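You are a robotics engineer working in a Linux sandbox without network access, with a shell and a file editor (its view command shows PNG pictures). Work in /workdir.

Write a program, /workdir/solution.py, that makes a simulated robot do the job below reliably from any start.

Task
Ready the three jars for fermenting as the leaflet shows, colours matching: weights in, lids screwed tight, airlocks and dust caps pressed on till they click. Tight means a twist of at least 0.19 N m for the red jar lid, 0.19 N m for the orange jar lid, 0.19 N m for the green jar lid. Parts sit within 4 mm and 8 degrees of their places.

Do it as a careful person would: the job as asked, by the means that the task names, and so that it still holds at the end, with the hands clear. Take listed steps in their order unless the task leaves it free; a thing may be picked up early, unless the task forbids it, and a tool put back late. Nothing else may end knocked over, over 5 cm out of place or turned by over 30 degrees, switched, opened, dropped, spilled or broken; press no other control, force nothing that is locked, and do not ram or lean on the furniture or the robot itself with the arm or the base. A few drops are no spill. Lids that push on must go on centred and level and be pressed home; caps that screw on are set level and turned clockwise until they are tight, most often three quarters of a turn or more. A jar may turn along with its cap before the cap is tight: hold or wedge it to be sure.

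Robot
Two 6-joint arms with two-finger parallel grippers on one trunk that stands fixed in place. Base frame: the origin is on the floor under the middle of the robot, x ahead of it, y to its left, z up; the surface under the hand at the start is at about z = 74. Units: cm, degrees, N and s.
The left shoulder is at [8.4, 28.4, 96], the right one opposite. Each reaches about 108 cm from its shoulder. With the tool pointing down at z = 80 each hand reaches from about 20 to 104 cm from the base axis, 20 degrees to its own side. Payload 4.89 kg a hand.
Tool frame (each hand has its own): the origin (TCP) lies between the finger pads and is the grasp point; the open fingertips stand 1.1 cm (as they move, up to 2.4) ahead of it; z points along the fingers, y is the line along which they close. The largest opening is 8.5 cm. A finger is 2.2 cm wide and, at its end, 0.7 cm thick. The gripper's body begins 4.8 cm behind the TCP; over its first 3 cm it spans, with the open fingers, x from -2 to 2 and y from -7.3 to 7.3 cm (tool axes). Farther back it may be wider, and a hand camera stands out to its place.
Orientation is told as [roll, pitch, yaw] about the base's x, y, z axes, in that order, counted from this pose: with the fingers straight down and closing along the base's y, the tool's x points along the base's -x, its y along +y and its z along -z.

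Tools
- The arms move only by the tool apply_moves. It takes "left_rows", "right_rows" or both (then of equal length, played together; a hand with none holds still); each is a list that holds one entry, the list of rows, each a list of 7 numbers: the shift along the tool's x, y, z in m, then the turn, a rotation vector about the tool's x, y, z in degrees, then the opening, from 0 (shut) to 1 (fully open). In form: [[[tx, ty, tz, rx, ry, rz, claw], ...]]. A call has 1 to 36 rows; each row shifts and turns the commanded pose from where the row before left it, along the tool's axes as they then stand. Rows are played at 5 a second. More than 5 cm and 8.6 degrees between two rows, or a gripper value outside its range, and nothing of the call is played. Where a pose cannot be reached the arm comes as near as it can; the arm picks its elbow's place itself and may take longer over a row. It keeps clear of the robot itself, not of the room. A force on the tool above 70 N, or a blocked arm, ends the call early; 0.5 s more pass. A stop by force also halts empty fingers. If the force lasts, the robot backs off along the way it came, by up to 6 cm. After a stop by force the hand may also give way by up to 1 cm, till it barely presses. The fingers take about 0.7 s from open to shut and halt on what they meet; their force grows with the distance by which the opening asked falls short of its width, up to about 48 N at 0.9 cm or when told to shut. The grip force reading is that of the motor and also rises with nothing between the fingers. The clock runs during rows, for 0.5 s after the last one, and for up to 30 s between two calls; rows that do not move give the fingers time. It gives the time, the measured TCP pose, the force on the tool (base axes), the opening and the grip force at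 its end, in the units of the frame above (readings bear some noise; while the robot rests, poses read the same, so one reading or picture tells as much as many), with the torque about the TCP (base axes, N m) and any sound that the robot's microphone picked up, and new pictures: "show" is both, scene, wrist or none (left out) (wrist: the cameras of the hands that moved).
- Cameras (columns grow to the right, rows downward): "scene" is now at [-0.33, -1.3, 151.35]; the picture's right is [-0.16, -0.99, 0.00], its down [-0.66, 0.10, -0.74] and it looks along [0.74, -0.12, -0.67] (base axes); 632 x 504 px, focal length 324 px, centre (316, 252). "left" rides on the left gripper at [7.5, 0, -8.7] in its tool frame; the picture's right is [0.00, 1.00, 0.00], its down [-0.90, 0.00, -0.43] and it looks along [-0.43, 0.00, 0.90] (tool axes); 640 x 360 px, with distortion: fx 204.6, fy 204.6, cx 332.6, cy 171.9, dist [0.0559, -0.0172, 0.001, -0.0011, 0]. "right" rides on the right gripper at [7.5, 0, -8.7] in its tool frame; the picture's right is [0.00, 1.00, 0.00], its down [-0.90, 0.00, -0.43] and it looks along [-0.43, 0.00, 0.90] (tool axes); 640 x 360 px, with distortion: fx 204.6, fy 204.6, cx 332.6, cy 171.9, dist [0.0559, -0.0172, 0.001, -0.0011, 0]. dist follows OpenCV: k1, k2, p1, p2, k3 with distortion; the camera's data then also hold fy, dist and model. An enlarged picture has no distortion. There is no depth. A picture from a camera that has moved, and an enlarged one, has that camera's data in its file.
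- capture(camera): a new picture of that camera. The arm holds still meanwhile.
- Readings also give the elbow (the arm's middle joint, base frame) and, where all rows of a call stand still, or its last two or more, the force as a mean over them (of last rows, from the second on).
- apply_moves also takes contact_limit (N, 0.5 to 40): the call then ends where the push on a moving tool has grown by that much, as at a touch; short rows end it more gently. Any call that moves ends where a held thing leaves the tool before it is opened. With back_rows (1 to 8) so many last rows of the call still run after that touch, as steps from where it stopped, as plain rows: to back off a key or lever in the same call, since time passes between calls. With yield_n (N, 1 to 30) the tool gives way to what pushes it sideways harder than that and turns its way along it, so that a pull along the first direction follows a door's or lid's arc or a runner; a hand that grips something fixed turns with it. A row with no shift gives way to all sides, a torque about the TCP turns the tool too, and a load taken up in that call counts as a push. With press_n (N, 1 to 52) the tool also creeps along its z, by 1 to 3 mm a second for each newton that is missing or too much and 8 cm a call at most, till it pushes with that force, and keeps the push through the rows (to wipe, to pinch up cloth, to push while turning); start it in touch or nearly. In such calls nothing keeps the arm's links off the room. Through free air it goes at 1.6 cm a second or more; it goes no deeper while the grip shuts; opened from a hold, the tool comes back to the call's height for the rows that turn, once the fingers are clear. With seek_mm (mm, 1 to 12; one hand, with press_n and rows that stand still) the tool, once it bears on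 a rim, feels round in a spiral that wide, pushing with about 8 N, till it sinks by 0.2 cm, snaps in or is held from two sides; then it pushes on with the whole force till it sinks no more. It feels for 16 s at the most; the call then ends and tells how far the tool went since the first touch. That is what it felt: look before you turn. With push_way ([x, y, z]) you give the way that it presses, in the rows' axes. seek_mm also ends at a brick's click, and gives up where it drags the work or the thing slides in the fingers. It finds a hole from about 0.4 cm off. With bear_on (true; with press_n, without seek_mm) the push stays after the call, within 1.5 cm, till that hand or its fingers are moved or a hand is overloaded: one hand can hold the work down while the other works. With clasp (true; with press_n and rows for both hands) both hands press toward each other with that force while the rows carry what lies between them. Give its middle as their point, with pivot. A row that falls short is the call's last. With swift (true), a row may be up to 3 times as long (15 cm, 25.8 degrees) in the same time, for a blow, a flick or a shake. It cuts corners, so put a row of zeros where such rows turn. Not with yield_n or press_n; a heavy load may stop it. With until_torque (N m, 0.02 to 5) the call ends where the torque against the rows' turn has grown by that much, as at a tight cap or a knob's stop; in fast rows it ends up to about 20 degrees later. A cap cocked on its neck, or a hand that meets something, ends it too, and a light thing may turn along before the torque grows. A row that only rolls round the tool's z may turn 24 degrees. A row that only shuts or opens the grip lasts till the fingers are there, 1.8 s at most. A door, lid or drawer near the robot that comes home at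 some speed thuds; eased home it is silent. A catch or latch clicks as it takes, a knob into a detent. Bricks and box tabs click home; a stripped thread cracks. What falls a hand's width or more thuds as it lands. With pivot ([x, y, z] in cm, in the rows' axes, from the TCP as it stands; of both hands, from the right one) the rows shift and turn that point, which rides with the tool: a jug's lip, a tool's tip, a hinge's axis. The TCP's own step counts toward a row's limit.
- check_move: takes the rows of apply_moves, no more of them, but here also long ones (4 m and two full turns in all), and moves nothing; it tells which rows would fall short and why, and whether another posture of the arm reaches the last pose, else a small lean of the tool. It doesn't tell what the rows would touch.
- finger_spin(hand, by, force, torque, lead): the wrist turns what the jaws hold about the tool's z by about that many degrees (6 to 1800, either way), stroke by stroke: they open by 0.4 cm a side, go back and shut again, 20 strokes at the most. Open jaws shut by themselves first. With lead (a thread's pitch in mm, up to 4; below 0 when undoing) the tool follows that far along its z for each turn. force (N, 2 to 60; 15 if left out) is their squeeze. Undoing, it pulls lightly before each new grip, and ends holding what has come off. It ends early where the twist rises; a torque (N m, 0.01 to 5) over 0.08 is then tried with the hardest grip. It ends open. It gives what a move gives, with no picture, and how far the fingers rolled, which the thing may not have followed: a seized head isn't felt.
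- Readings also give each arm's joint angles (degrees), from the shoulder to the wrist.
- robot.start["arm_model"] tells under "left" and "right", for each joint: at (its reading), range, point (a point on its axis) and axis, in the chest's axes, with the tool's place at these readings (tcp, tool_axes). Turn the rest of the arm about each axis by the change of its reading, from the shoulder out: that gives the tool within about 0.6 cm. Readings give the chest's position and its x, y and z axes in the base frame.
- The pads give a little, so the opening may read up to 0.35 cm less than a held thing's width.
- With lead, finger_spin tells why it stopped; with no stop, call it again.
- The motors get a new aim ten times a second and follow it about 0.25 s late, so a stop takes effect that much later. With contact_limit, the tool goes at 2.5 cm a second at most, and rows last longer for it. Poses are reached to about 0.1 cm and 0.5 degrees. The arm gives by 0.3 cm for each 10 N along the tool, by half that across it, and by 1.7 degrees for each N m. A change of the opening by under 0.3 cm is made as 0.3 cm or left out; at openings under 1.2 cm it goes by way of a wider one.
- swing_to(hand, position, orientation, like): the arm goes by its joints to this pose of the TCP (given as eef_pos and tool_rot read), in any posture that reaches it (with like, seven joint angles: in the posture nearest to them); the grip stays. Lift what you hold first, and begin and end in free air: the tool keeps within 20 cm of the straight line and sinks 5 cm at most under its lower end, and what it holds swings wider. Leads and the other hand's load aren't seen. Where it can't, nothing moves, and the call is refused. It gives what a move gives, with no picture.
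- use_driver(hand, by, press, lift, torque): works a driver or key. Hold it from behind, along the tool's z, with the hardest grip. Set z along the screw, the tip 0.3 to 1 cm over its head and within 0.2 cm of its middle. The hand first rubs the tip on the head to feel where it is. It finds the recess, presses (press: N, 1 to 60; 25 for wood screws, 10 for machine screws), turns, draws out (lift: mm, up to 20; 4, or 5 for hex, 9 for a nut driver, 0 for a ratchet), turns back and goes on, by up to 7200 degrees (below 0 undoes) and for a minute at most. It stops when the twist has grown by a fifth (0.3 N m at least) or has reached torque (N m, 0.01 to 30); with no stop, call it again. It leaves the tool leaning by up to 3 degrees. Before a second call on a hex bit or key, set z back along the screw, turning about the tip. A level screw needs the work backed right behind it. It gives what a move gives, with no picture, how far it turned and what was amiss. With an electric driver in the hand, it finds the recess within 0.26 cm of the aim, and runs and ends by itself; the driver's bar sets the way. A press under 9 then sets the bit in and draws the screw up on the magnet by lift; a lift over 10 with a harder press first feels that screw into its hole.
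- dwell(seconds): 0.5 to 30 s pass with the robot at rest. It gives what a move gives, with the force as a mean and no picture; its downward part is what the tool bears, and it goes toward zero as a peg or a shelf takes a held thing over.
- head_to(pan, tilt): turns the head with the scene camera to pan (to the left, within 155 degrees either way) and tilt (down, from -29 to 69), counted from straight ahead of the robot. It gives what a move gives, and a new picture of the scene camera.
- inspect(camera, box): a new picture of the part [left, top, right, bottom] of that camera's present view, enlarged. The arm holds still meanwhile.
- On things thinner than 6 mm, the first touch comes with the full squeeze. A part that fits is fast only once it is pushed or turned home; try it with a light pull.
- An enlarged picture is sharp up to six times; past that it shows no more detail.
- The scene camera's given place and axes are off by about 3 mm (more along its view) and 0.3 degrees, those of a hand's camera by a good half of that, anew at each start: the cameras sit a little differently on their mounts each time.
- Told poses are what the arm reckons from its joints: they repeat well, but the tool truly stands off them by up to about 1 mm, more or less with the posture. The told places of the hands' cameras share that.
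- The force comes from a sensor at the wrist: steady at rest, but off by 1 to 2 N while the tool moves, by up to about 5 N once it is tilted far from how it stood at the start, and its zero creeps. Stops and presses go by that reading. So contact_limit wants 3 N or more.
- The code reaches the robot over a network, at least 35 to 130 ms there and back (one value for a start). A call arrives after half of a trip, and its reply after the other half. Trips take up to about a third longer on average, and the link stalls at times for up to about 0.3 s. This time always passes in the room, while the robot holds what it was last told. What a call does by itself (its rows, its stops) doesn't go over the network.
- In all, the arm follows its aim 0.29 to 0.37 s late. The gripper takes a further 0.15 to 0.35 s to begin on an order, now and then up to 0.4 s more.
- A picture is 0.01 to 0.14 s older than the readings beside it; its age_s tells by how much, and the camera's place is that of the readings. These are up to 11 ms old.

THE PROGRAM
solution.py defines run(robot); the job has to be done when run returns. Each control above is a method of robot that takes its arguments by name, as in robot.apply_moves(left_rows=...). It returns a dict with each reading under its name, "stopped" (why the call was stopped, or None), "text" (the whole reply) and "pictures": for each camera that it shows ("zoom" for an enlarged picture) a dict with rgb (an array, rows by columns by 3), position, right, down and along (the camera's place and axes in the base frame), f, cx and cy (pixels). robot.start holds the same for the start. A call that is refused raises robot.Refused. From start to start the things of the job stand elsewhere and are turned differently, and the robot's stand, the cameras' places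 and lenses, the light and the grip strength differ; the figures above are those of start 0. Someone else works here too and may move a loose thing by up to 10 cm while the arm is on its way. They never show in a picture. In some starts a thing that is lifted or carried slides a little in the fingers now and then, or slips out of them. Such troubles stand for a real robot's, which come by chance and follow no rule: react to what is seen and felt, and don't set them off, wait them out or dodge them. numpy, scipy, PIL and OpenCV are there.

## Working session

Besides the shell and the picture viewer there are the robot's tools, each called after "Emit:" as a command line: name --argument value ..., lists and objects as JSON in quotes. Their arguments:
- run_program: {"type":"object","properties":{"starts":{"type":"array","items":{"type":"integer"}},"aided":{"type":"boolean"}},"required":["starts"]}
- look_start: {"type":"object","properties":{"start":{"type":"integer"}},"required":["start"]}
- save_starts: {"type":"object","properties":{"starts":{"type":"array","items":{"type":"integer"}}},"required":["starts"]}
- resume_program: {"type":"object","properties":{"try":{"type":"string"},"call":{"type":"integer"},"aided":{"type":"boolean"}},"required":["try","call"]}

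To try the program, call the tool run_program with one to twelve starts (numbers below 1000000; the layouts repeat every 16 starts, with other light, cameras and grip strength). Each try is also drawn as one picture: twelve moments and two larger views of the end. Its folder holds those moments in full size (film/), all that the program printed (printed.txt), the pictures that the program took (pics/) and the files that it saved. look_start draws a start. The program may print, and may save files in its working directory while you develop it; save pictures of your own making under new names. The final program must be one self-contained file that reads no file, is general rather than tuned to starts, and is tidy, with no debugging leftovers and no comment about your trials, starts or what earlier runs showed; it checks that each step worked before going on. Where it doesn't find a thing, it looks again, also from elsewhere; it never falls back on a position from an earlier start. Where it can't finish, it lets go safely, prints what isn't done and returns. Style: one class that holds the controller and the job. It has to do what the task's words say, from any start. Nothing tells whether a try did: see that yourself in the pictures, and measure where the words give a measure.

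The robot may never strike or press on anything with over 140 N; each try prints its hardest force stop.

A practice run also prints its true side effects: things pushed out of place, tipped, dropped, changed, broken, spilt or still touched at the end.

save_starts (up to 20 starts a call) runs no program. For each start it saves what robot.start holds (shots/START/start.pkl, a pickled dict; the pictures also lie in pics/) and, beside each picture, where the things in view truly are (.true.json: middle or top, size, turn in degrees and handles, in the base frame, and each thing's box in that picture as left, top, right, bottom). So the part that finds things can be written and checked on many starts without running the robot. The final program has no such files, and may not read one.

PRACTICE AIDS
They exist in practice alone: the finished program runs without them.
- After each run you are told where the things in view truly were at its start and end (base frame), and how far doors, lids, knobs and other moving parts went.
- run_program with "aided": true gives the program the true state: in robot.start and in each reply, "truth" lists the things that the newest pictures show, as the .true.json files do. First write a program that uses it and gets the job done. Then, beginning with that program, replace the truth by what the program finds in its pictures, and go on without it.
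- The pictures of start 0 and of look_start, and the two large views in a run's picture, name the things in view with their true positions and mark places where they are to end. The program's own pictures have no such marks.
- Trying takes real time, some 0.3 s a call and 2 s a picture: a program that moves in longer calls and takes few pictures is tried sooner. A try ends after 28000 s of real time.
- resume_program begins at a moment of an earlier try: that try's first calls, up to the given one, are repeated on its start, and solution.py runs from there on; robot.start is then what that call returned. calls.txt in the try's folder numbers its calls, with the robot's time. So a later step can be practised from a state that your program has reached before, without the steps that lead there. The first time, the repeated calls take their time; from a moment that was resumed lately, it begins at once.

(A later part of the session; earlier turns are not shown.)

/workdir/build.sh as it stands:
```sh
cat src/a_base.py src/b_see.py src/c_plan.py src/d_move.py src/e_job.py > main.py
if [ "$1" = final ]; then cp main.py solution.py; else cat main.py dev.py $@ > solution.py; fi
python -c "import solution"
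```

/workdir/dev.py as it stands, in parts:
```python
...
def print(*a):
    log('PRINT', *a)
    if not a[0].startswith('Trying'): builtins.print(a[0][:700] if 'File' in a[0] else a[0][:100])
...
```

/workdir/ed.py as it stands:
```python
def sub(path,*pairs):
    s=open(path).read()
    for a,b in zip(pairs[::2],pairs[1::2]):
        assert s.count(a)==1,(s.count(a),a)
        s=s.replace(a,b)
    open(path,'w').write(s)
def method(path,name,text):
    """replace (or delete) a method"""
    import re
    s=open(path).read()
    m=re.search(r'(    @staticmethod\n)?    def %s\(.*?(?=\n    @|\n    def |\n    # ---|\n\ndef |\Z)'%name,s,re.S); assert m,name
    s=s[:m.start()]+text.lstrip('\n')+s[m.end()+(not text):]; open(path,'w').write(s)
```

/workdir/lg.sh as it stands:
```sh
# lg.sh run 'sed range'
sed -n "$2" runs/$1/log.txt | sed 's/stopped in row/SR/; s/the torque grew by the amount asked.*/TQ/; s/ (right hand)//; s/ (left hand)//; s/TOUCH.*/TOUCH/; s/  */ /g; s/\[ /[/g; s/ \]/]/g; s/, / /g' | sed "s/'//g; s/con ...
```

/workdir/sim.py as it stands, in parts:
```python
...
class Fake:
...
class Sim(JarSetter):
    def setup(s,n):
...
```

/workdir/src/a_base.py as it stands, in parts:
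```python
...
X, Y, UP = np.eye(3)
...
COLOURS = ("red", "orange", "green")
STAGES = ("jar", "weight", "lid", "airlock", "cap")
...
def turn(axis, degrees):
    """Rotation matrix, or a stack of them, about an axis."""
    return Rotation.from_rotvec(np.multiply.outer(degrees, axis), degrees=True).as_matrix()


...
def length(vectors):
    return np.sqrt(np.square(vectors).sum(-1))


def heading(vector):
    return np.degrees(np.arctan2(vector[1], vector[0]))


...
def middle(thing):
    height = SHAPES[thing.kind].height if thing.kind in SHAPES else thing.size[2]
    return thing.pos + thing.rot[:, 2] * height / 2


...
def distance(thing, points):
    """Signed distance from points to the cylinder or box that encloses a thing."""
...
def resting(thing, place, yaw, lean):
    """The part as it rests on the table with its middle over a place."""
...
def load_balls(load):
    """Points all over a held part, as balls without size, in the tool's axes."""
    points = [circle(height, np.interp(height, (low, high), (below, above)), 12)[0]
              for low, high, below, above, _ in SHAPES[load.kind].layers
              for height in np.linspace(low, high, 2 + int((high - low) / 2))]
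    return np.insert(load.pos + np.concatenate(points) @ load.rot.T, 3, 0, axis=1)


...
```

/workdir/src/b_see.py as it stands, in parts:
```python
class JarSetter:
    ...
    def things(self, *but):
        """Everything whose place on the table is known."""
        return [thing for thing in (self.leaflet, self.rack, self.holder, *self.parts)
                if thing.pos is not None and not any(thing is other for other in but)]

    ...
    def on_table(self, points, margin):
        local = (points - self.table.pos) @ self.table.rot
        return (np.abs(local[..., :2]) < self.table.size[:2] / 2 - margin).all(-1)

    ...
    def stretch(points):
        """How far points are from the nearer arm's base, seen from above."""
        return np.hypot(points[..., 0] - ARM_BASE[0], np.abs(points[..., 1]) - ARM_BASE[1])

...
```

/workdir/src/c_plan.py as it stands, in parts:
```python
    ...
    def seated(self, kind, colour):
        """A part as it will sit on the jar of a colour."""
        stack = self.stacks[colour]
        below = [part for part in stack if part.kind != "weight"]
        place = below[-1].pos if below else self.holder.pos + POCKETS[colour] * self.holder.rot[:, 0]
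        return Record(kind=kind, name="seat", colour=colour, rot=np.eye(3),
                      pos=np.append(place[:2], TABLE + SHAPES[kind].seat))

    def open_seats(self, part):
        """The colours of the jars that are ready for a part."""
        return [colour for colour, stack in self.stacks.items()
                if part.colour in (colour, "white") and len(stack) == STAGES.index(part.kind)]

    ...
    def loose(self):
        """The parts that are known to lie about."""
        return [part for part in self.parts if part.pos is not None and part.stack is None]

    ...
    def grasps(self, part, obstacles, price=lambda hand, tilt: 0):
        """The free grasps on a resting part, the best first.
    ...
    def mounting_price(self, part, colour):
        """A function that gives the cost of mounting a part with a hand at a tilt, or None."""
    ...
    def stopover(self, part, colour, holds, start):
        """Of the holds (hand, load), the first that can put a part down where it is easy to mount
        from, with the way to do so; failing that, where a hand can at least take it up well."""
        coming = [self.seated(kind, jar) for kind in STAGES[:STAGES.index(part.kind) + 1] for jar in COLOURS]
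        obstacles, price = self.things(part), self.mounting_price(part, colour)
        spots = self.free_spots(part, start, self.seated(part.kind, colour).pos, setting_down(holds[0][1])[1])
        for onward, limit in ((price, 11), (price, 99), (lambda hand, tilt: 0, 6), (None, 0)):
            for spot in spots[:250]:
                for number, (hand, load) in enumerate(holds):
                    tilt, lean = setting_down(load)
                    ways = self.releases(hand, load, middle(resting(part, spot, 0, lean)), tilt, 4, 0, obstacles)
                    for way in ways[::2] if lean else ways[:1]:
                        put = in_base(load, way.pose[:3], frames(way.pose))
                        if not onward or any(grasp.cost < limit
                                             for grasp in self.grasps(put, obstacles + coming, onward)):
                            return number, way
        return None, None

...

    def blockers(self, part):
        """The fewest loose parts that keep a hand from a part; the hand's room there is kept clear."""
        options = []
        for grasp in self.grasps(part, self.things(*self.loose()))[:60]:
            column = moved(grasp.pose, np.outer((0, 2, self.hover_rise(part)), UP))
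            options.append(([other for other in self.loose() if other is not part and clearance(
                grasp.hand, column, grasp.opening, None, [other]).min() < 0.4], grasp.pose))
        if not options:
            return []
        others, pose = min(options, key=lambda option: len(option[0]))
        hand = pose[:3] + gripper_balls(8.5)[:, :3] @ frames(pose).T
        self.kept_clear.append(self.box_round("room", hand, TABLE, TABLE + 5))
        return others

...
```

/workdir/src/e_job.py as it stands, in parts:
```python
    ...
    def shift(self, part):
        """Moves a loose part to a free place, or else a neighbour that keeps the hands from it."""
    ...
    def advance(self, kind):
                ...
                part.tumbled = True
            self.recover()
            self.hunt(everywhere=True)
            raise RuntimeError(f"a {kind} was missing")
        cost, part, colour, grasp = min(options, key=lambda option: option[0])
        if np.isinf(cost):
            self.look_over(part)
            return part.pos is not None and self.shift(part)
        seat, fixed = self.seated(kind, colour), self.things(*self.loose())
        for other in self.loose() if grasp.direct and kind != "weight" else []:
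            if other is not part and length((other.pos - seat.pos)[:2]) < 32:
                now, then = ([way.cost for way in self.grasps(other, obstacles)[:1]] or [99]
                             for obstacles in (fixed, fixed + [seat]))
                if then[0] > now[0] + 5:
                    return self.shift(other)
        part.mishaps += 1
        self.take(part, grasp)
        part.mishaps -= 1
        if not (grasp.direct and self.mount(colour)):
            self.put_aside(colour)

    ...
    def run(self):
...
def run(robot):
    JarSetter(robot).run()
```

```bash
cd /workdir && cat > mc.py <<'EOF'
"""python mc.py REPS layouts... : disturb each part at its first take (fork), count failures"""
import sys,os,io,contextlib
from sim import *
class MC(Sim):
    child=None
    def take(s,p,g):
        if s.child is None and p.name not in s.seen:
            s.seen.add(p.name)
            for rep in range(REPS):
                rng=np.random.default_rng([s.n,rep,[q.name for q in s.parts].index(p.name)])
                for _ in range(200):
                    d=rng.uniform(5,10)*turn(UP,rng.uniform(0,360))@X; r=resting(p,middle(p)+d,heading(p.rot[:,2]),90*(p.kind=='airlock'))
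                    if s.stretch(middle(r))<105 and s.on_table(middle(r),6) and min(distance(o,load_balls(r)[:,:3]).min() for o in s.things(p))>.8: break
                sys.stdout.flush(); pid=os.fork()
                if pid==0:
                    s.child=p; s.was=middle(p); p.pos,p.rot=r.pos,r.rot; s.to=middle(p); s.n0=len(s.log); raise RuntimeError('moved')
                s.tot+=1; s.bad+=os.waitpid(pid,0)[1]!=0
        super().take(p,g)
        if s.child is p and g.direct: os._exit(0)
REPS=int(sys.argv[1]); tot=bad=0
for n in map(int,sys.argv[2:]):
    J=MC(Fake()); J.setup(n); J.seen=set(); J.n=n; J.tot=J.bad=0; out=io.StringIO()
    with contextlib.redirect_stdout(out):
        try: J.run()
        except Exception: print(traceback.format_exc()[-300:])
    if J.child:
        p=J.child; print(' ',n,p.name,J.was[:2],'->',J.to[:2],f'axis{heading(p.rot[:,2]):.0f} st{J.stretch(J.to):.0f} holder',J.holder.pos[:2],[len(x) for x in J.stacks.values()],out.getvalue().strip().split('\n')[-1][11:55],flush=True); os._exit(1)
    tot+=J.tot; bad+=J.bad
    if sum(map(len,J.stacks.values()))<15: print(n,'BASE FAIL')
print('bad',bad,'of',tot)
EOF
time (python mc.py 2 $(seq 0 7) > o1.txt 2>&1 & python mc.py 2 $(seq 8 15) > o2.txt 2>&1; wait); cat o1.txt o2.txt | cut -c1-200
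```

```text
  1 second weight [98.1 -1.8] -> [92.7 -3.8] axis0 st95 holder [ 85.3 -11.2] [1, 2, 2] no hand can get at the second weight. Not do
  1 orange lid [ 99.2 -11.6] -> [ 93.3 -13.6] axis0 st92 holder [ 85.3 -11.2] [3, 2, 3] no hand can get at the orange lid. Not done:
  5 first weight [97.6 -2.9] -> [93.4 -7.9] axis0 st94 holder [ 86.3 -16.3] [1, 2, 2] no hand can get at the first weight. Not don
  5 green cap [ 95.8 -27.6] -> [ 95.2 -18.9] axis0 st92 holder [ 86.3 -16.3] [5, 5, 4] no hand can get at the green cap. Not done: 
bad 4 of 240
  8 second weight [98.4  8.1] -> [93.9 -0.4] axis0 st97 holder [86.4 -4.8] [2, 1, 2] no hand can get at the second weight. Not do
  9 green airlock [ 95.1 -23.7] -> [ 90.3 -28.4] axis83 st85 holder [ 83.2 -23.9] [4, 4, 3] no hand can get at the green airlock. Not do
  12 red cap [ 98.7 -10.8] -> [103.6  -4. ] axis0 st105 holder [ 87. -15.] [4, 5, 5] no hand can get at the red cap. Not done: re
bad 3 of 240
real	4m12.135s
user	7m18.049s
sys	0m15.289s
```

```bash
cd /workdir && for f in runs/*/log.txt; do if grep -q "slipped" $f; then echo "== $f"; grep -B6 "slipped" $f | grep -v "^  fit" | sed 's/stopped in row/SR/; s/  */ /g; s/F \[[^]]*\] M \[[^]]*\]//' | cut -c1-150; fi; done | head -90
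```

```text
== runs/013_start20/log.txt
 #109 t182.1 glide l n2 [93.47 33.47 82.3 0.05 30.3 ]  w 8.29 0.1 {'contact_limit': 5} 
 #110 t184.4 grip l n2 [93.45 33.47 82.32 0.05 30.1 ]  w 5.44 38.1 
 #111 t186.4 glide l n5 [93.5 33.51 87.81 0.05 30.1 ]  w 4.42 0.1 SR 5 (left hand): the held thing left the tool; the commanded pose is now the 
 #112 t188.1 glide l n5 [93.51 33.51 87.83 0.05 30.1 ]  w 0.0 28.3 
PRINT Trying again: the orange jar slipped out of the fingers.
== runs/014_start18/log.txt
 #110 t223.6 glide r n8 [72.47 20.08 77.95 -0.1 0.2 ]  w 4.22 0.1 {'contact_limit': 5} 
 #112 t225.6 grip r n2 [72.48 20.09 77.97 -0.1 0.2 ]  w 1.34 41.8 
 #113 t227.3 glide r n4 [72.48 20. 82.14 -0.1 0.2 ]  w 0.0 32.8 SR 4 (right hand): the held thing left the tool; the commanded pose is now the
 #114 t229.0 glide r n5 [72.48 20. 82.15 -0.1 0.2 ]  w 0.0 33.4 
PRINT Trying again: the first weight slipped out of the fingers.
== runs/014_start20/log.txt
 #194 t392.1 glide r n1 [ 98.08 -42.96 76.71 -132.95 -29.8 ]  w 6.05 0.0 {'contact_limit': 5} 
 #195 t394.4 grip r n2 [ 98.08 -42.95 76.72 -132.9 -29.8 ]  w 3.2 37.6 
 #196 t395.9 glide r n4 [ 98.14 -42.97 80.92 -132.9 -29.8 ]  w 3.2 37.4 
MOUNT red airlock red
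 #197 t397.8 travel r n28 [ 95.15 -37.89 85.55 -105.61 -4.8 ]  w 0.0 28.4 SR 7 (right hand): the held thing left the tool; the commanded pose is now t
 #198 t399.5 travel r n5 [ 95.16 -37.84 85.54 -105.61 -4.8 ]  w 0.0 28.3 
PRINT Trying again: the red airlock slipped out of the fingers.
== runs/021_start60/log.txt
 #77 t131.1 glide r n1 [67.04 -5.35 78. -0.3 0.1 ]  w 4.21 0.1 {'contact_limit': 5} 
 #78 t133.2 grip r n4 [67.03 -5.35 77.96 -0.3 0.1 ]  w 1.35 41.6 
 #79 t134.7 glide r n4 [66.96 -5.37 82.13 -0.3 -0. ]  w 1.35 42.2 
MOUNT first weight green
 #80 t136.5 travel r n15 [ 80.81 -13.83 91.19 6.7 -0.8 ]  w 0.0 32.0 SR 6 (right hand): the held thing left the tool; the commanded pose is now the me
 #81 t138.2 travel r n5 [ 80.83 -13.85 91.17 6.7 -0.8 ]  w 0.0 31.0 
PRINT Trying again: the first weight slipped out of the fingers.
```

```bash
cd /workdir && cat > /tmp/p2.py <<'EOF'
from ed import *
sub('src/c_plan.py','''    def open_seats(self, part):
''','''    def built_by(self, kind):
        """All that may stand in the holder by the time that a part of this kind is needed."""
        return [self.seated(stage, colour) for stage in STAGES[:STAGES.index(kind) + 1] for colour in COLOURS]

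    def open_seats(self, part):
''','''        coming = [self.seated(kind, jar) for kind in STAGES[:STAGES.index(part.kind) + 1] for jar in COLOURS]
        obstacles, price = self.things(part), self.mounting_price(part, colour)
''','''        obstacles, coming, price = self.things(part), self.built_by(part.kind), self.mounting_price(part, colour)
''','''    def blockers(self, part):
''','''    def gets_walled_in(self, part):
        """Whether a loose part will be much harder to take by the time that it is needed."""
        fixed = self.things(*self.loose())
        now, then = (min((grasp.cost for grasp in self.grasps(part, obstacles)), default=99)
                     for obstacles in (fixed, fixed + self.built_by(part.kind)))
        return then > now + 5

    def blockers(self, part):
''')
sub('src/e_job.py','''        seat, fixed = self.seated(kind, colour), self.things(*self.loose())
        for other in self.loose() if grasp.direct and kind != "weight" else []:
            if other is not part and length((other.pos - seat.pos)[:2]) < 32:
                now, then = ([way.cost for way in self.grasps(other, obstacles)[:1]] or [99]
                             for obstacles in (fixed, fixed + [seat]))
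                if then[0] > now[0] + 5:
                    return self.shift(other)
''','''        for other in self.loose() if grasp.direct and kind != "weight" else []:
            if other is not part and distance(self.holder, other.pos) < 25 and self.gets_walled_in(other):
                return self.shift(other)
''')
EOF
PYTHONPATH=. python /tmp/p2.py && ./build.sh && (python sim.py -b $(seq 0 17) > o1.txt 2>&1 & python sim.py -b $(seq 18 35) > o2.txt 2>&1; wait; cat o1.txt o2.txt | cut -c1-300 | paste -sd' ');  (python mc.py 2 $(seq 0 7) > o1.txt 2>&1 & python mc.py 2 $(seq 8 15) > o2.txt 2>&1; wait); cat o1.txt o2.txt | cut -c1-200
```

```text
0 OK cpu5 sim487 ops17  1 OK cpu10 sim516 ops19  2 OK cpu9 sim525 ops18  3 OK cpu5 sim396 ops15  4 OK cpu5 sim443 ops16  5 OK cpu7 sim483 ops18  6 OK cpu12 sim541 ops20  7 OK cpu8 sim476 ops16  8 OK cpu12 sim563 ops20  9 OK cpu5 sim430 ops16  10 OK cpu8 sim504 ops17  11 OK cpu7 sim468 ops16  12 OK cpu7 sim525 ops19  13 OK cpu8 sim488 ops17  14 OK cpu6 sim459 ops18  15 OK cpu13 sim538 ops18  16 OK cpu8 sim494 ops17  17 OK cpu7 sim465 ops16  18 OK cpu7 sim471 ops18  19 OK cpu10 sim487 ops18  20 OK cpu6 sim453 ops17  21 OK cpu10 sim575 ops20  22 OK cpu7 sim501 ops18  23 OK cpu10 sim511 ops18  24 OK cpu6 sim489 ops18  25 OK cpu6 sim419 ops16  26 OK cpu6 sim462 ops17  27 OK cpu7 sim459 ops16  28 OK cpu14 sim534 ops19  29 OK cpu4 sim460 ops18  30 OK cpu6 sim492 ops18  31 OK cpu5 sim442 ops15  32 OK cpu4 sim495 ops18  33 OK cpu9 sim518 ops19  34 OK cpu4 sim476 ops17  35 OK cpu5 sim473 ops18 
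  1 second weight [98.1 -1.8] -> [92.7 -3.8] axis0 st95 holder [ 85.3 -11.2] [1, 2, 2] no hand can get at the second weight. Not do
  1 orange lid [ 99.2 -11.6] -> [ 93.3 -13.6] axis0 st92 holder [ 85.3 -11.2] [3, 2, 3] no hand can get at the orange lid. Not done:
  5 first weight [97.6 -2.9] -> [93.4 -7.9] axis0 st94 holder [ 86.3 -16.3] [1, 2, 2] no hand can get at the first weight. Not don
  5 green cap [ 95.8 -27.6] -> [ 95.2 -18.9] axis0 st92 holder [ 86.3 -16.3] [5, 5, 4] no hand can get at the green cap. Not done: 
bad 4 of 240
  8 second weight [98.4  8.1] -> [93.9 -0.4] axis0 st97 holder [86.4 -4.8] [2, 1, 2] no hand can get at the second weight. Not do
  9 green airlock [ 95.1 -23.7] -> [ 90.3 -28.4] axis83 st85 holder [ 83.2 -23.9] [4, 4, 3] no hand can get at the green airlock. Not do
bad 2 of 240
```

Emit:
run_program --starts '[67,68,69,70,72,73,74,75,76,77,78,56]' --aided true

```text
start 67: the program ran to its end; ended at 534 s after 296 calls; force stops 0; side effects: none; picture: runs/022_start67/film.png
truly, at the start (base frame, cm): jar holder middle [86.7, -19.6, 75.4], turned -85.0 degrees; radish jar middle [105.6, 12.5, 79.2], turned 159.0 degrees; pickling weight middle [65.1, -23.8, 75.1], turned 93.0 degrees; carrot jar middle [89.8, 22.4, 79.2], turned -71.0 degrees; pickling weight middle [63.8, -10.2, 75.1], turned -179.0 degrees; bean jar middle [74.2, -20.7, 79.2], turned -44.0 degrees; pickling weight middle [82.5, 7.7, 75.1], turned -165.0 degrees; red jar lid middle [82.0, -55.8, 74.9], turned -15.0 degrees; red airlock middle [73.2, -64.8, 75.6], turned -25.0 degrees; red dust cap middle [75.5, 11.4, 74.7], turned -94.0 degrees; orange jar lid middle [95.6, -68.3, 74.9], turned -22.0 degrees; orange airlock middle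 [80.6, -30.6, 75.6], turned -121.0 degrees; orange dust cap middle [78.1, -36.7, 74.7], turned -1.0 degrees; green jar lid middle [98.1, -40.4, 74.9], turned -171.0 degrees; green airlock middle [97.5, -27.8, 75.6], turned -78.0 degrees; green dust cap middle [65.8, -36.7, 74.7], turned 157.0 degrees
truly, at the end (base frame, cm): jar holder middle [86.8, -19.6, 75.4], turned -85.0 degrees; radish jar middle [86.1, -10.9, 80.0], turned 91.0 degrees; pickling weight middle [87.6, -27.9, 83.5], turned 87.0 degrees; carrot jar middle [86.9, -19.4, 80.0], turned -127.0 degrees; pickling weight middle [86.9, -19.4, 83.5], turned 169.0 degrees; bean jar middle [87.5, -27.9, 80.0], turned -50.0 degrees; pickling weight middle [86.1, -11.0, 83.5], turned 173.0 degrees; red jar lid middle [86.1, -10.9, 85.0], turned -149.0 degrees; red airlock middle [86.1, -10.9, 88.5], turned 179.0 degrees; red dust cap middle [86.1, -10.9, 91.7], turned -139.0 degrees; orange jar lid middle [86.9, -19.4, 85.0], turned -144.0 degrees; orange airlock middle [86.9, -19.4, 88.5], turned -166.0 degrees; orange dust cap middle [86.9, -19.4, 91.7], turned -2.0 degrees; green jar lid middle [87.5, -27.9, 85.0], turned 55.0 degrees; green airlock middle [87.5, -27.9, 88.5], turned -174.0 degrees; green dust cap middle [87.5, -27.9, 91.7], turned 157.0 degrees
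real 825s cpu 15s mishaps 0 slips 0 {'red': 'jwlac', 'orange': 'jwlac', 'green': 'jwlac'}

start 68: the program ran to its end; ended at 593 s after 306 calls; force stops 0; side effects: none; picture: runs/022_start68/film.png
truly, at the start (base frame, cm): jar holder middle [87.8, -12.9, 75.4], turned 102.0 degrees; radish jar middle [87.0, 10.5, 79.2], turned 140.0 degrees; pickling weight middle [70.2, -11.0, 75.1], turned -144.0 degrees; carrot jar middle [93.6, 33.5, 79.2], turned 8.0 degrees; pickling weight middle [68.1, 2.1, 75.1], turned 22.0 degrees; bean jar middle [77.8, 30.1, 79.2], turned 74.0 degrees; pickling weight middle [69.1, 20.9, 75.1], turned -96.0 degrees; red jar lid middle [71.4, -48.3, 74.9], turned 122.0 degrees; red airlock middle [99.3, -41.7, 75.6], turned -133.0 degrees; red dust cap middle [70.4, -17.9, 74.7], turned 167.0 degrees; orange jar lid middle [70.2, -35.2, 74.9], turned -35.0 degrees; orange airlock middle [91.9, -58.2, 75.6], turned 145.0 degrees; orange dust cap middle [66.9, -27.1, 74.7], turned -88.0 degrees; green jar lid middle [82.5, -54.1, 74.9], turned 102.0 degrees; green airlock middle [96.6, -49.6, 75.6], turned -14.0 degrees; green dust cap middle [81.3, -35.0, 74.7], turned 2.0 degrees
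truly, at the end (base frame, cm): jar holder middle [87.8, -12.9, 75.4], turned 102.0 degrees; radish jar middle [89.6, -21.0, 80.0], turned 107.0 degrees; pickling weight middle [86.3, -4.6, 83.5], turned 135.0 degrees; carrot jar middle [88.0, -12.7, 80.0], turned -61.0 degrees; pickling weight middle [89.7, -21.1, 83.5], turned -29.0 degrees; bean jar middle [86.3, -4.5, 80.0], turned 68.0 degrees; pickling weight middle [88.0, -12.6, 83.5], turned -136.0 degrees; red jar lid middle [89.6, -21.0, 85.0], turned 5.0 degrees; red airlock middle [89.6, -21.0, 88.5], turned 179.0 degrees; red dust cap middle [89.6, -21.0, 91.7], turned 91.0 degrees; orange jar lid middle [88.0, -12.7, 85.0], turned -143.0 degrees; orange airlock middle [88.0, -12.7, 88.5], turned -179.0 degrees; orange dust cap middle [88.0, -12.7, 91.7], turned 152.0 degrees; green jar lid middle [86.3, -4.5, 85.0], turned 131.0 degrees; green airlock middle [86.3, -4.5, 88.5], turned 171.0 degrees; green dust cap middle [86.3, -4.5, 91.7], turned -119.0 degrees
real 866s cpu 16s mishaps 0 slips 0 {'red': 'jwlac', 'orange': 'jwlac', 'green': 'jwlac'}

start 69: the program ran to its end; ended at 2602 s after 1106 calls; force stops 0; side effects: pickle cap radish on the floor; pickle cap carrot on the floor; pickle jar radish broken; picture: runs/022_start69/film.png
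truly, at the start (base frame, cm): jar holder middle [86.3, -16.3, 75.4], turned -89.0 degrees; radish jar middle [70.2, -10.4, 79.2], turned -38.0 degrees; pickling weight middle [97.6, -2.9, 75.1], turned 13.0 degrees; carrot jar middle [69.2, 3.6, 79.2], turned -105.0 degrees; pickling weight middle [82.8, 11.2, 75.1], turned -138.0 degrees; bean jar middle [75.6, 23.7, 79.2], turned -176.0 degrees; pickling weight middle [91.6, 25.7, 75.1], turned 135.0 degrees; red jar lid middle [97.8, -39.9, 74.9], turned 64.0 degrees; red airlock middle [76.6, -52.8, 75.6], turned 147.0 degrees; red dust cap middle [73.7, -21.5, 74.7], turned 29.0 degrees; orange jar lid middle [68.0, -44.0, 74.9], turned -42.0 degrees; orange airlock middle [99.4, -49.8, 75.6], turned 115.0 degrees; orange dust cap middle [66.4, -21.1, 74.7], turned 39.0 degrees; green jar lid middle [82.0, -39.2, 74.9], turned -94.0 degrees; green airlock middle [71.9, -30.3, 75.6], turned -78.0 degrees; green dust cap middle [95.8, -27.6, 74.7], turned 158.0 degrees
truly, at the end (base frame, cm): jar holder middle [86.6, -16.3, 75.4], turned -90.0 degrees; radish jar middle [80.1, 1593.2, -6000.5], turned -70.0 degrees; pickling weight middle [97.6, -2.9, 75.1], turned 13.0 degrees; carrot jar middle [86.6, -16.3, 80.0], turned -105.0 degrees; pickling weight middle [82.8, 11.2, 75.1], turned -138.0 degrees; bean jar middle [86.6, -24.9, 80.0], turned 80.0 degrees; pickling weight middle [91.6, 25.7, 75.1], turned 135.0 degrees; red jar lid middle [97.8, -39.9, 74.9], turned 64.0 degrees; red airlock middle [76.6, -52.8, 75.6], turned 147.0 degrees; red dust cap middle [89.5, -34.7, 0.7], turned -62.0 degrees; orange jar lid middle [68.0, -44.0, 74.9], turned -42.0 degrees; orange airlock middle [99.4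, -49.8, 75.6], turned 115.0 degrees; orange dust cap middle [106.3, -30.0, 0.7], turned 92.0 degrees; green jar lid middle [82.0, -39.2, 74.9], turned -94.0 degrees; green airlock middle [71.9, -30.3, 75.6], turned -78.0 degrees; green dust cap middle [95.8, -27.6, 74.7], turned 158.0 degrees
Giving up: a jar was missing. Not done: red jar, red lid, orange lid, green lid, red cap, orange cap
real 2557s cpu 61s mishaps 14 slips 0 {'red': '', 'orange': 'j', 'green': 'j'}

start 70: the program ran to its end; ended at 771 s after 390 calls; force stops 0; side effects: none; picture: runs/022_start70/film.png
truly, at the start (base frame, cm): jar holder middle [91.6, -5.1, 75.4], turned -92.0 degrees; radish jar middle [94.7, 28.4, 79.2], turned -12.0 degrees; pickling weight middle [81.4, 20.3, 75.1], turned -7.0 degrees; carrot jar middle [94.0, 18.5, 79.2], turned -9.0 degrees; pickling weight middle [67.7, 38.0, 75.1], turned -167.0 degrees; bean jar middle [76.6, 12.7, 79.2], turned 144.0 degrees; pickling weight middle [73.0, 27.5, 75.1], turned 41.0 degrees; red jar lid middle [77.6, -10.7, 74.9], turned 152.0 degrees; red airlock middle [82.3, -35.5, 75.6], turned 95.0 degrees; red dust cap middle [86.3, 13.5, 74.7], turned 138.0 degrees; orange jar lid middle [74.2, -39.0, 74.9], turned -105.0 degrees; orange airlock middle [74.3, -50.9, 75.6], turned 156.0 degrees; orange dust cap middle [70.1, -1.5, 74.7], turned 96.0 degrees; green jar lid middle [83.5, -51.1, 74.9], turned 95.0 degrees; green airlock middle [96.9, -37.8, 75.6], turned 73.0 degrees; green dust cap middle [82.6, -1.5, 74.7], turned -90.0 degrees
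truly, at the end (base frame, cm): jar holder middle [86.7, -5.2, 75.4], turned -86.0 degrees; radish jar middle [86.2, 3.2, 80.0], turned -58.0 degrees; pickling weight middle [86.9, -4.9, 83.5], turned -143.0 degrees; carrot jar middle [86.8, -5.0, 80.0], turned -84.0 degrees; pickling weight middle [87.5, -13.6, 83.5], turned -86.0 degrees; bean jar middle [87.5, -13.7, 80.0], turned 131.0 degrees; pickling weight middle [86.2, 3.2, 83.5], turned 56.0 degrees; red jar lid middle [86.2, 3.2, 85.0], turned 52.0 degrees; red airlock middle [86.2, 3.2, 88.5], turned -180.0 degrees; red dust cap middle [86.2, 3.2, 91.7], turned -160.0 degrees; orange jar lid middle [86.8, -5.0, 85.0], turned -67.0 degrees; orange airlock middle [86.8, -5.0, 88.5], turned -162.0 degrees; orange dust cap middle [86.8, -5.0, 91.7], turned 96.0 degrees; green jar lid middle [87.5, -13.7, 85.0], turned -43.0 degrees; green airlock middle [87.5, -13.7, 88.5], turned -178.0 degrees; green dust cap middle [87.5, -13.7, 91.7], turned -165.0 degrees
real 1122s cpu 23s mishaps 1 slips 1 {'red': 'jwlac', 'orange': 'jwlac', 'green': 'jwlac'}

start 72: the program ran to its end; ended at 775 s after 384 calls; force stops 0; side effects: none; picture: runs/022_start72/film.png
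truly, at the start (base frame, cm): jar holder middle [86.9, -3.3, 75.4], turned -88.0 degrees; radish jar middle [77.1, 2.7, 79.2], turned 2.0 degrees; pickling weight middle [88.7, 19.7, 75.1], turned -46.0 degrees; carrot jar middle [94.5, 43.0, 79.2], turned -33.0 degrees; pickling weight middle [98.4, 8.1, 75.1], turned 57.0 degrees; bean jar middle [76.3, 11.3, 79.2], turned 149.0 degrees; pickling weight middle [78.0, 32.0, 75.1], turned 21.0 degrees; red jar lid middle [91.1, -50.2, 74.9], turned -70.0 degrees; red airlock middle [97.2, -4.9, 75.6], turned 110.0 degrees; red dust cap middle [66.0, -18.3, 74.7], turned -60.0 degrees; orange jar lid middle [78.4, -27.2, 74.9], turned 51.0 degrees; orange airlock middle [99.2, -32.5, 75.6], turned 126.0 degrees; orange dust cap middle [66.7, -28.8, 74.7], turned -17.0 degrees; green jar lid middle [98.0, -19.9, 74.9], turned -117.0 degrees; green airlock middle [77.4, -16.1, 75.6], turned 67.0 degrees; green dust cap middle [69.2, -0.3, 74.7], turned 73.0 degrees
truly, at the end (base frame, cm): jar holder middle [86.5, -4.3, 75.4], turned -83.0 degrees; radish jar middle [85.6, 4.1, 80.0], turned 27.0 degrees; pickling weight middle [87.6, -12.5, 83.5], turned -107.0 degrees; carrot jar middle [86.3, -4.1, 80.0], turned -99.0 degrees; pickling weight middle [86.2, -4.1, 83.5], turned -24.0 degrees; bean jar middle [87.6, -12.6, 80.0], turned 134.0 degrees; pickling weight middle [85.7, 4.0, 83.5], turned 15.0 degrees; red jar lid middle [85.6, 4.1, 85.0], turned 135.0 degrees; red airlock middle [85.6, 4.1, 88.5], turned 165.0 degrees; red dust cap middle [85.6, 4.1, 91.7], turned 46.0 degrees; orange jar lid middle [86.3, -4.1, 85.0], turned -85.0 degrees; orange airlock middle [86.3, -4.1, 88.5], turned -180.0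 degrees; orange dust cap middle [86.3, -4.1, 91.7], turned -138.0 degrees; green jar lid middle [87.6, -12.6, 85.0], turned 101.0 degrees; green airlock middle [87.6, -12.6, 88.5], turned -174.0 degrees; green dust cap middle [87.6, -12.6, 91.7], turned -2.0 degrees
real 1109s cpu 23s mishaps 0 slips 0 {'red': 'jwlac', 'orange': 'jwlac', 'green': 'jwlac'}

start 73: the program ran to its end; ended at 643 s after 335 calls; force stops 0; side effects: none; picture: runs/022_start73/film.png
truly, at the start (base frame, cm): jar holder middle [83.2, -23.9, 75.4], turned -86.0 degrees; radish jar middle [102.5, 5.3, 79.2], turned -95.0 degrees; pickling weight middle [70.2, -1.6, 75.1], turned 61.0 degrees; carrot jar middle [79.7, 9.2, 79.2], turned 86.0 degrees; pickling weight middle [70.0, -21.3, 75.1], turned -16.0 degrees; bean jar middle [92.3, -0.6, 79.2], turned -157.0 degrees; pickling weight middle [83.4, 18.0, 75.1], turned -20.0 degrees; red jar lid middle [82.6, -56.4, 74.9], turned -176.0 degrees; red airlock middle [104.5, -45.3, 75.6], turned -143.0 degrees; red dust cap middle [76.8, -5.5, 74.7], turned -176.0 degrees; orange jar lid middle [80.3, -69.3, 74.9], turned 137.0 degrees; orange airlock middle [72.6, -34.1, 75.6], turned 95.0 degrees; orange dust cap middle [97.6, -37.5, 74.7], turned 69.0 degrees; green jar lid middle [69.9, -43.9, 74.9], turned -28.0 degrees; green airlock middle [95.1, -23.7, 75.6], turned 83.0 degrees; green dust cap middle [65.9, -28.5, 74.7], turned -177.0 degrees
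truly, at the end (base frame, cm): jar holder middle [83.3, -23.9, 75.4], turned -86.0 degrees; radish jar middle [82.9, -15.4, 80.0], turned -132.0 degrees; pickling weight middle [83.5, -23.7, 83.5], turned 57.0 degrees; carrot jar middle [83.5, -23.8, 80.0], turned 81.0 degrees; pickling weight middle [84.1, -32.3, 83.5], turned -26.0 degrees; bean jar middle [84.1, -32.3, 80.0], turned 103.0 degrees; pickling weight middle [82.9, -15.4, 83.5], turned -26.0 degrees; red jar lid middle [82.9, -15.4, 85.0], turned 155.0 degrees; red airlock middle [82.9, -15.4, 88.5], turned 179.0 degrees; red dust cap middle [82.9, -15.4, 91.7], turned -147.0 degrees; orange jar lid middle [83.5, -23.8, 85.0], turned 19.0 degrees; orange airlock middle [83.5, -23.8, 88.5], turned -165.0 degrees; orange dust cap middle [83.5, -23.8, 91.7], turned 24.0 degrees; green jar lid middle [84.1, -32.3, 85.0], turned 166.0 degrees; green airlock middle [84.1, -32.3, 88.5], turned 175.0 degrees; green dust cap middle [84.1, -32.3, 91.7], turned -178.0 degrees
real 967s cpu 16s mishaps 0 slips 0 {'red': 'jwlac', 'orange': 'jwlac', 'green': 'jwlac'}

start 74: the program ran to its end; ended at 686 s after 357 calls; force stops 0; side effects: none; picture: runs/022_start74/film.png
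truly, at the start (base frame, cm): jar holder middle [85.6, -4.4, 75.4], turned -89.0 degrees; radish jar middle [81.5, 31.9, 79.2], turned 137.0 degrees; pickling weight middle [66.7, -1.7, 75.1], turned 55.0 degrees; carrot jar middle [70.6, 19.7, 79.2], turned 125.0 degrees; pickling weight middle [100.0, 25.3, 75.1], turned -119.0 degrees; bean jar middle [86.3, 19.6, 79.2], turned -73.0 degrees; pickling weight middle [66.4, 8.5, 75.1], turned -94.0 degrees; red jar lid middle [70.8, -48.8, 74.9], turned -91.0 degrees; red airlock middle [81.4, -26.3, 75.6], turned 110.0 degrees; red dust cap middle [66.5, -12.4, 74.7], turned -152.0 degrees; orange jar lid middle [97.6, 2.6, 74.9], turned 111.0 degrees; orange airlock middle [68.0, -31.6, 75.6], turned 170.0 degrees; orange dust cap middle [69.3, -22.7, 74.7], turned -103.0 degrees; green jar lid middle [79.1, -41.4, 74.9], turned 176.0 degrees; green airlock middle [75.8, -6.1, 75.6], turned -9.0 degrees; green dust cap middle [94.7, -17.5, 74.7], turned -133.0 degrees
truly, at the end (base frame, cm): jar holder middle [85.7, -4.4, 75.4], turned -89.0 degrees; radish jar middle [85.6, 4.0, 80.0], turned 134.0 degrees; pickling weight middle [86.1, -12.8, 83.5], turned 36.0 degrees; carrot jar middle [85.8, -4.2, 80.0], turned 55.0 degrees; pickling weight middle [85.9, -4.2, 83.5], turned 176.0 degrees; bean jar middle [86.0, -12.7, 80.0], turned -74.0 degrees; pickling weight middle [85.7, 4.0, 83.5], turned -83.0 degrees; red jar lid middle [85.6, 4.0, 85.0], turned 166.0 degrees; red airlock middle [85.6, 4.0, 88.5], turned 180.0 degrees; red dust cap middle [85.6, 4.0, 91.7], turned -43.0 degrees; orange jar lid middle [85.8, -4.2, 85.0], turned 18.0 degrees; orange airlock middle [85.8, -4.2, 88.5], turned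 -180.0 degrees; orange dust cap middle [85.8, -4.2, 91.7], turned 153.0 degrees; green jar lid middle [86.0, -12.7, 85.0], turned 29.0 degrees; green airlock middle [86.0, -12.7, 88.5], turned 169.0 degrees; green dust cap middle [86.0, -12.7, 91.7], turned -134.0 degrees
real 999s cpu 20s mishaps 1 slips 0 {'red': 'jwlac', 'orange': 'jwlac', 'green': 'jwlac'}

start 75: the program ran to its end; ended at 708 s after 373 calls; force stops 0; side effects: none; picture: runs/022_start75/film.png
truly, at the start (base frame, cm): jar holder middle [89.7, -0.7, 75.4], turned -129.0 degrees; radish jar middle [66.7, 18.2, 79.2], turned -73.0 degrees; pickling weight middle [72.2, 7.1, 75.1], turned -92.0 degrees; carrot jar middle [74.8, 36.8, 79.2], turned -101.0 degrees; pickling weight middle [82.9, 24.2, 75.1], turned 2.0 degrees; bean jar middle [96.4, 26.1, 79.2], turned -108.0 degrees; pickling weight middle [94.3, 43.2, 75.1], turned 22.0 degrees; red jar lid middle [79.7, -27.9, 74.9], turned -114.0 degrees; red airlock middle [72.3, -44.5, 75.6], turned 75.0 degrees; red dust cap middle [80.9, 16.9, 74.7], turned -87.0 degrees; orange jar lid middle [103.4, -35.8, 74.9], turned -120.0 degrees; orange airlock middle [92.3, -32.2, 78.1], turned -85.0 degrees; orange dust cap middle [80.1, -40.9, 74.7], turned 157.0 degrees; green jar lid middle [72.0, -54.2, 74.9], turned 158.0 degrees; green airlock middle [91.1, -49.3, 75.6], turned 122.0 degrees; green dust cap middle [70.4, -19.9, 74.7], turned -39.0 degrees
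truly, at the end (base frame, cm): jar holder middle [84.9, 1.7, 75.4], turned -117.0 degrees; radish jar middle [88.9, 9.4, 80.0], turned -4.0 degrees; pickling weight middle [81.3, -5.8, 83.5], turned -149.0 degrees; carrot jar middle [85.1, 1.8, 80.0], turned -115.0 degrees; pickling weight middle [88.9, 9.4, 83.5], turned 86.0 degrees; bean jar middle [81.3, -5.8, 80.0], turned 90.0 degrees; pickling weight middle [85.1, 1.8, 83.5], turned 53.0 degrees; red jar lid middle [88.9, 9.4, 85.0], turned 21.0 degrees; red airlock middle [88.9, 9.4, 88.5], turned 150.0 degrees; red dust cap middle [88.9, 9.4, 91.7], turned -87.0 degrees; orange jar lid middle [85.1, 1.8, 85.0], turned 83.0 degrees; orange airlock middle [85.1, 1.8, 88.5], turned -86.0 degrees; orange dust cap middle [85.1, 1.8, 91.7], turned 157.0 degrees; green jar lid middle [81.3, -5.8, 85.0], turned 87.0 degrees; green airlock middle [81.3, -5.8, 88.5], turned -180.0 degrees; green dust cap middle [81.3, -5.8, 91.7], turned -39.0 degrees
real 1037s cpu 18s mishaps 0 slips 0 {'red': 'jwlac', 'orange': 'jwlac', 'green': 'jwlac'}

start 76: the program ran to its end; ended at 724 s after 390 calls; force stops 0; side effects: none; picture: runs/022_start76/film.png
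truly, at the start (base frame, cm): jar holder middle [87.0, -15.0, 75.4], turned -90.0 degrees; radish jar middle [74.1, 3.4, 79.2], turned 61.0 degrees; pickling weight middle [66.9, -5.3, 75.1], turned 100.0 degrees; carrot jar middle [85.3, 3.0, 79.2], turned 104.0 degrees; pickling weight middle [94.8, 2.9, 75.1], turned 2.0 degrees; bean jar middle [74.8, 13.1, 79.2], turned 149.0 degrees; pickling weight middle [84.1, 21.6, 75.1], turned 96.0 degrees; red jar lid middle [79.2, -44.2, 74.9], turned -110.0 degrees; red airlock middle [72.4, -32.9, 75.6], turned 178.0 degrees; red dust cap middle [98.7, -10.8, 74.7], turned -12.0 degrees; orange jar lid middle [74.7, -19.9, 74.9], turned 164.0 degrees; orange airlock middle [97.8, -46.9, 75.6], turned -155.0 degrees; orange dust cap middle [96.6, -22.5, 74.7], turned -65.0 degrees; green jar lid middle [66.3, -23.3, 74.9], turned -172.0 degrees; green airlock middle [69.3, -43.3, 75.6], turned -16.0 degrees; green dust cap middle [73.9, -8.1, 74.7], turned 104.0 degrees
truly, at the end (base frame, cm): jar holder middle [87.2, -15.0, 75.4], turned -90.0 degrees; radish jar middle [87.3, -6.4, 80.0], turned -11.0 degrees; pickling weight middle [87.3, -23.6, 83.5], turned 90.0 degrees; carrot jar middle [87.3, -14.9, 80.0], turned 80.0 degrees; pickling weight middle [87.3, -6.2, 83.5], turned -112.0 degrees; bean jar middle [87.3, -23.5, 80.0], turned 94.0 degrees; pickling weight middle [87.4, -15.0, 83.5], turned 88.0 degrees; red jar lid middle [87.3, -6.4, 85.0], turned -80.0 degrees; red airlock middle [87.3, -6.4, 88.5], turned -180.0 degrees; red dust cap middle [87.3, -6.4, 91.7], turned -12.0 degrees; orange jar lid middle [87.3, -14.9, 85.0], turned 116.0 degrees; orange airlock middle [87.3, -14.9, 88.5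], turned 174.0 degrees; orange dust cap middle [87.3, -14.9, 91.7], turned -131.0 degrees; green jar lid middle [87.3, -23.5, 85.0], turned 48.0 degrees; green airlock middle [87.3, -23.5, 88.5], turned 179.0 degrees; green dust cap middle [87.3, -23.5, 91.7], turned 103.0 degrees
real 1091s cpu 20s mishaps 1 slips 0 {'red': 'jwlac', 'orange': 'jwlac', 'green': 'jwlac'}

start 77: the program ran to its end; ended at 692 s after 334 calls; force stops 0; side effects: none; picture: runs/022_start77/film.png
truly, at the start (base frame, cm): jar holder middle [87.0, -15.0, 75.4], turned -90.0 degrees; radish jar middle [94.8, 16.1, 79.2], turned 21.0 degrees; pickling weight middle [71.7, -2.9, 75.1], turned -136.0 degrees; carrot jar middle [72.3, 20.4, 79.2], turned -8.0 degrees; pickling weight middle [82.3, 5.8, 75.1], turned -87.0 degrees; bean jar middle [85.9, 14.6, 79.2], turned -124.0 degrees; pickling weight middle [74.0, 32.2, 75.1], turned 16.0 degrees; red jar lid middle [90.3, -57.1, 74.9], turned -5.0 degrees; red airlock middle [105.8, -53.9, 75.6], turned 169.0 degrees; red dust cap middle [67.7, -32.2, 74.7], turned 180.0 degrees; orange jar lid middle [75.7, -30.6, 74.9], turned 119.0 degrees; orange airlock middle [70.3, -41.0, 75.6], turned 84.0 degrees; orange dust cap middle [77.1, -16.3, 74.7], turned 75.0 degrees; green jar lid middle [82.3, -45.3, 74.9], turned -27.0 degrees; green airlock middle [96.4, -18.1, 75.6], turned -44.0 degrees; green dust cap middle [68.7, -10.9, 74.7], turned 159.0 degrees
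truly, at the end (base frame, cm): jar holder middle [87.1, -15.0, 75.4], turned -90.0 degrees; radish jar middle [87.3, -6.4, 80.0], turned -75.0 degrees; pickling weight middle [87.2, -23.3, 83.5], turned -142.0 degrees; carrot jar middle [87.3, -14.8, 80.0], turned 9.0 degrees; pickling weight middle [87.3, -15.0, 83.5], turned -102.0 degrees; bean jar middle [87.2, -23.3, 80.0], turned -86.0 degrees; pickling weight middle [87.4, -6.3, 83.5], turned -127.0 degrees; red jar lid middle [87.3, -6.4, 85.0], turned 27.0 degrees; red airlock middle [87.3, -6.4, 88.5], turned -178.0 degrees; red dust cap middle [87.3, -6.4, 91.7], turned 59.0 degrees; orange jar lid middle [87.3, -14.8, 85.0], turned 68.0 degrees; orange airlock middle [87.3, -14.8, 88.5], turned 180.0 degrees; orange dust cap middle [87.3, -14.8, 91.7], turned 60.0 degrees; green jar lid middle [87.2, -23.3, 85.0], turned -164.0 degrees; green airlock middle [87.2, -23.3, 88.5], turned 171.0 degrees; green dust cap middle [87.2, -23.3, 91.7], turned 159.0 degrees
real 1007s cpu 20s mishaps 1 slips 0 {'red': 'jwlac', 'orange': 'jwlac', 'green': 'jwlac'}

start 78: the program ran to its end; ended at 640 s after 351 calls; force stops 0; side effects: none; picture: runs/022_start78/film.png
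truly, at the start (base frame, cm): jar holder middle [88.6, -24.0, 75.4], turned -89.0 degrees; radish jar middle [73.6, 10.5, 79.2], turned 37.0 degrees; pickling weight middle [97.8, -35.4, 75.1], turned -64.0 degrees; carrot jar middle [84.3, 2.6, 79.2], turned -136.0 degrees; pickling weight middle [66.9, -9.6, 75.1], turned -75.0 degrees; bean jar middle [76.7, -14.9, 79.2], turned -19.0 degrees; pickling weight middle [93.5, -2.2, 75.1], turned -93.0 degrees; red jar lid middle [67.1, -73.7, 74.9], turned 93.0 degrees; red airlock middle [82.1, -61.3, 75.6], turned -175.0 degrees; red dust cap middle [98.9, -12.0, 74.7], turned 82.0 degrees; orange jar lid middle [82.0, -52.4, 74.9], turned 109.0 degrees; orange airlock middle [67.7, -50.9, 75.6], turned 134.0 degrees; orange dust cap middle [69.4, -38.0, 74.7], turned 127.0 degrees; green jar lid middle [72.1, -63.6, 74.9], turned 1.0 degrees; green airlock middle [68.2, -23.7, 75.6], turned 170.0 degrees; green dust cap middle [68.1, -30.2, 74.7], turned 60.0 degrees
truly, at the end (base frame, cm): jar holder middle [88.8, -24.0, 75.4], turned -89.0 degrees; radish jar middle [88.9, -15.4, 80.0], turned 19.0 degrees; pickling weight middle [88.9, -15.3, 83.5], turned 159.0 degrees; carrot jar middle [89.0, -23.9, 80.0], turned 172.0 degrees; pickling weight middle [89.2, -32.3, 83.5], turned -83.0 degrees; bean jar middle [89.1, -32.4, 80.0], turned -26.0 degrees; red jar lid middle [88.9, -15.4, 85.0], turned 70.0 degrees; red airlock middle [88.9, -15.4, 88.5], turned -180.0 degrees; red dust cap middle [88.9, -15.4, 91.7], turned -84.0 degrees; orange jar lid middle [89.0, -23.9, 85.0], turned 3.0 degrees; orange airlock middle [89.0, -23.9, 88.5], turned -179.0 degrees; orange dust cap middle [89.0, -23.9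, 91.7], turned 82.0 degrees; green jar lid middle [89.1, -32.4, 85.0], turned -139.0 degrees; green airlock middle [89.1, -32.4, 88.5], turned -166.0 degrees; green dust cap middle [89.1, -32.4, 91.7], turned 104.0 degrees
real 964s cpu 17s mishaps 0 slips 0 {'red': 'jwlac', 'orange': 'jwlac', 'green': 'jwlac'}

start 56: the program ran to its end; ended at 847 s after 417 calls; force stops 0; side effects: none; picture: runs/022_start56/film.png
truly, at the start (base frame, cm): jar holder middle [86.9, -3.3, 75.4], turned -88.0 degrees; radish jar middle [77.1, 2.7, 79.2], turned 2.0 degrees; pickling weight middle [88.7, 19.7, 75.1], turned -46.0 degrees; carrot jar middle [94.5, 43.0, 79.2], turned -33.0 degrees; pickling weight middle [98.4, 8.1, 75.1], turned 57.0 degrees; bean jar middle [76.3, 11.3, 79.2], turned 149.0 degrees; pickling weight middle [78.0, 32.0, 75.1], turned 21.0 degrees; red jar lid middle [91.1, -50.2, 74.9], turned -70.0 degrees; red airlock middle [97.2, -4.9, 75.6], turned 110.0 degrees; red dust cap middle [66.0, -18.3, 74.7], turned -60.0 degrees; orange jar lid middle [78.4, -27.2, 74.9], turned 51.0 degrees; orange airlock middle [99.2, -32.5, 75.6], turned 126.0 degrees; orange dust cap middle [66.7, -28.8, 74.7], turned -17.0 degrees; green jar lid middle [98.0, -19.9, 74.9], turned -117.0 degrees; green airlock middle [77.4, -16.1, 75.6], turned 67.0 degrees; green dust cap middle [69.2, -0.3, 74.7], turned 73.0 degrees
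truly, at the end (base frame, cm): jar holder middle [86.5, -4.3, 75.4], turned -89.0 degrees; radish jar middle [86.5, 4.1, 80.0], turned 23.0 degrees; pickling weight middle [86.9, -12.7, 83.5], turned -57.0 degrees; carrot jar middle [86.5, -4.1, 80.0], turned -125.0 degrees; pickling weight middle [86.7, -4.2, 83.5], turned 6.0 degrees; bean jar middle [86.8, -12.7, 80.0], turned -161.0 degrees; pickling weight middle [86.7, 4.1, 83.5], turned 51.0 degrees; red jar lid middle [86.5, 4.1, 85.0], turned 163.0 degrees; red airlock middle [86.5, 4.1, 88.5], turned 139.0 degrees; red dust cap middle [86.5, 4.1, 91.7], turned -60.0 degrees; orange jar lid middle [86.5, -4.1, 85.0], turned -94.0 degrees; orange airlock middle [86.5, -4.1, 88.5], turned -180.0 degrees; orange dust cap middle [86.5, -4.1, 91.7], turned -18.0 degrees; green jar lid middle [86.8, -12.7, 85.0], turned 74.0 degrees; green airlock middle [86.8, -12.7, 88.5], turned 171.0 degrees; green dust cap middle [86.8, -12.7, 91.7], turned -1.0 degrees
real 1200s cpu 23s mishaps 1 slips 0 {'red': 'jwlac', 'orange': 'jwlac', 'green': 'jwlac'}
```

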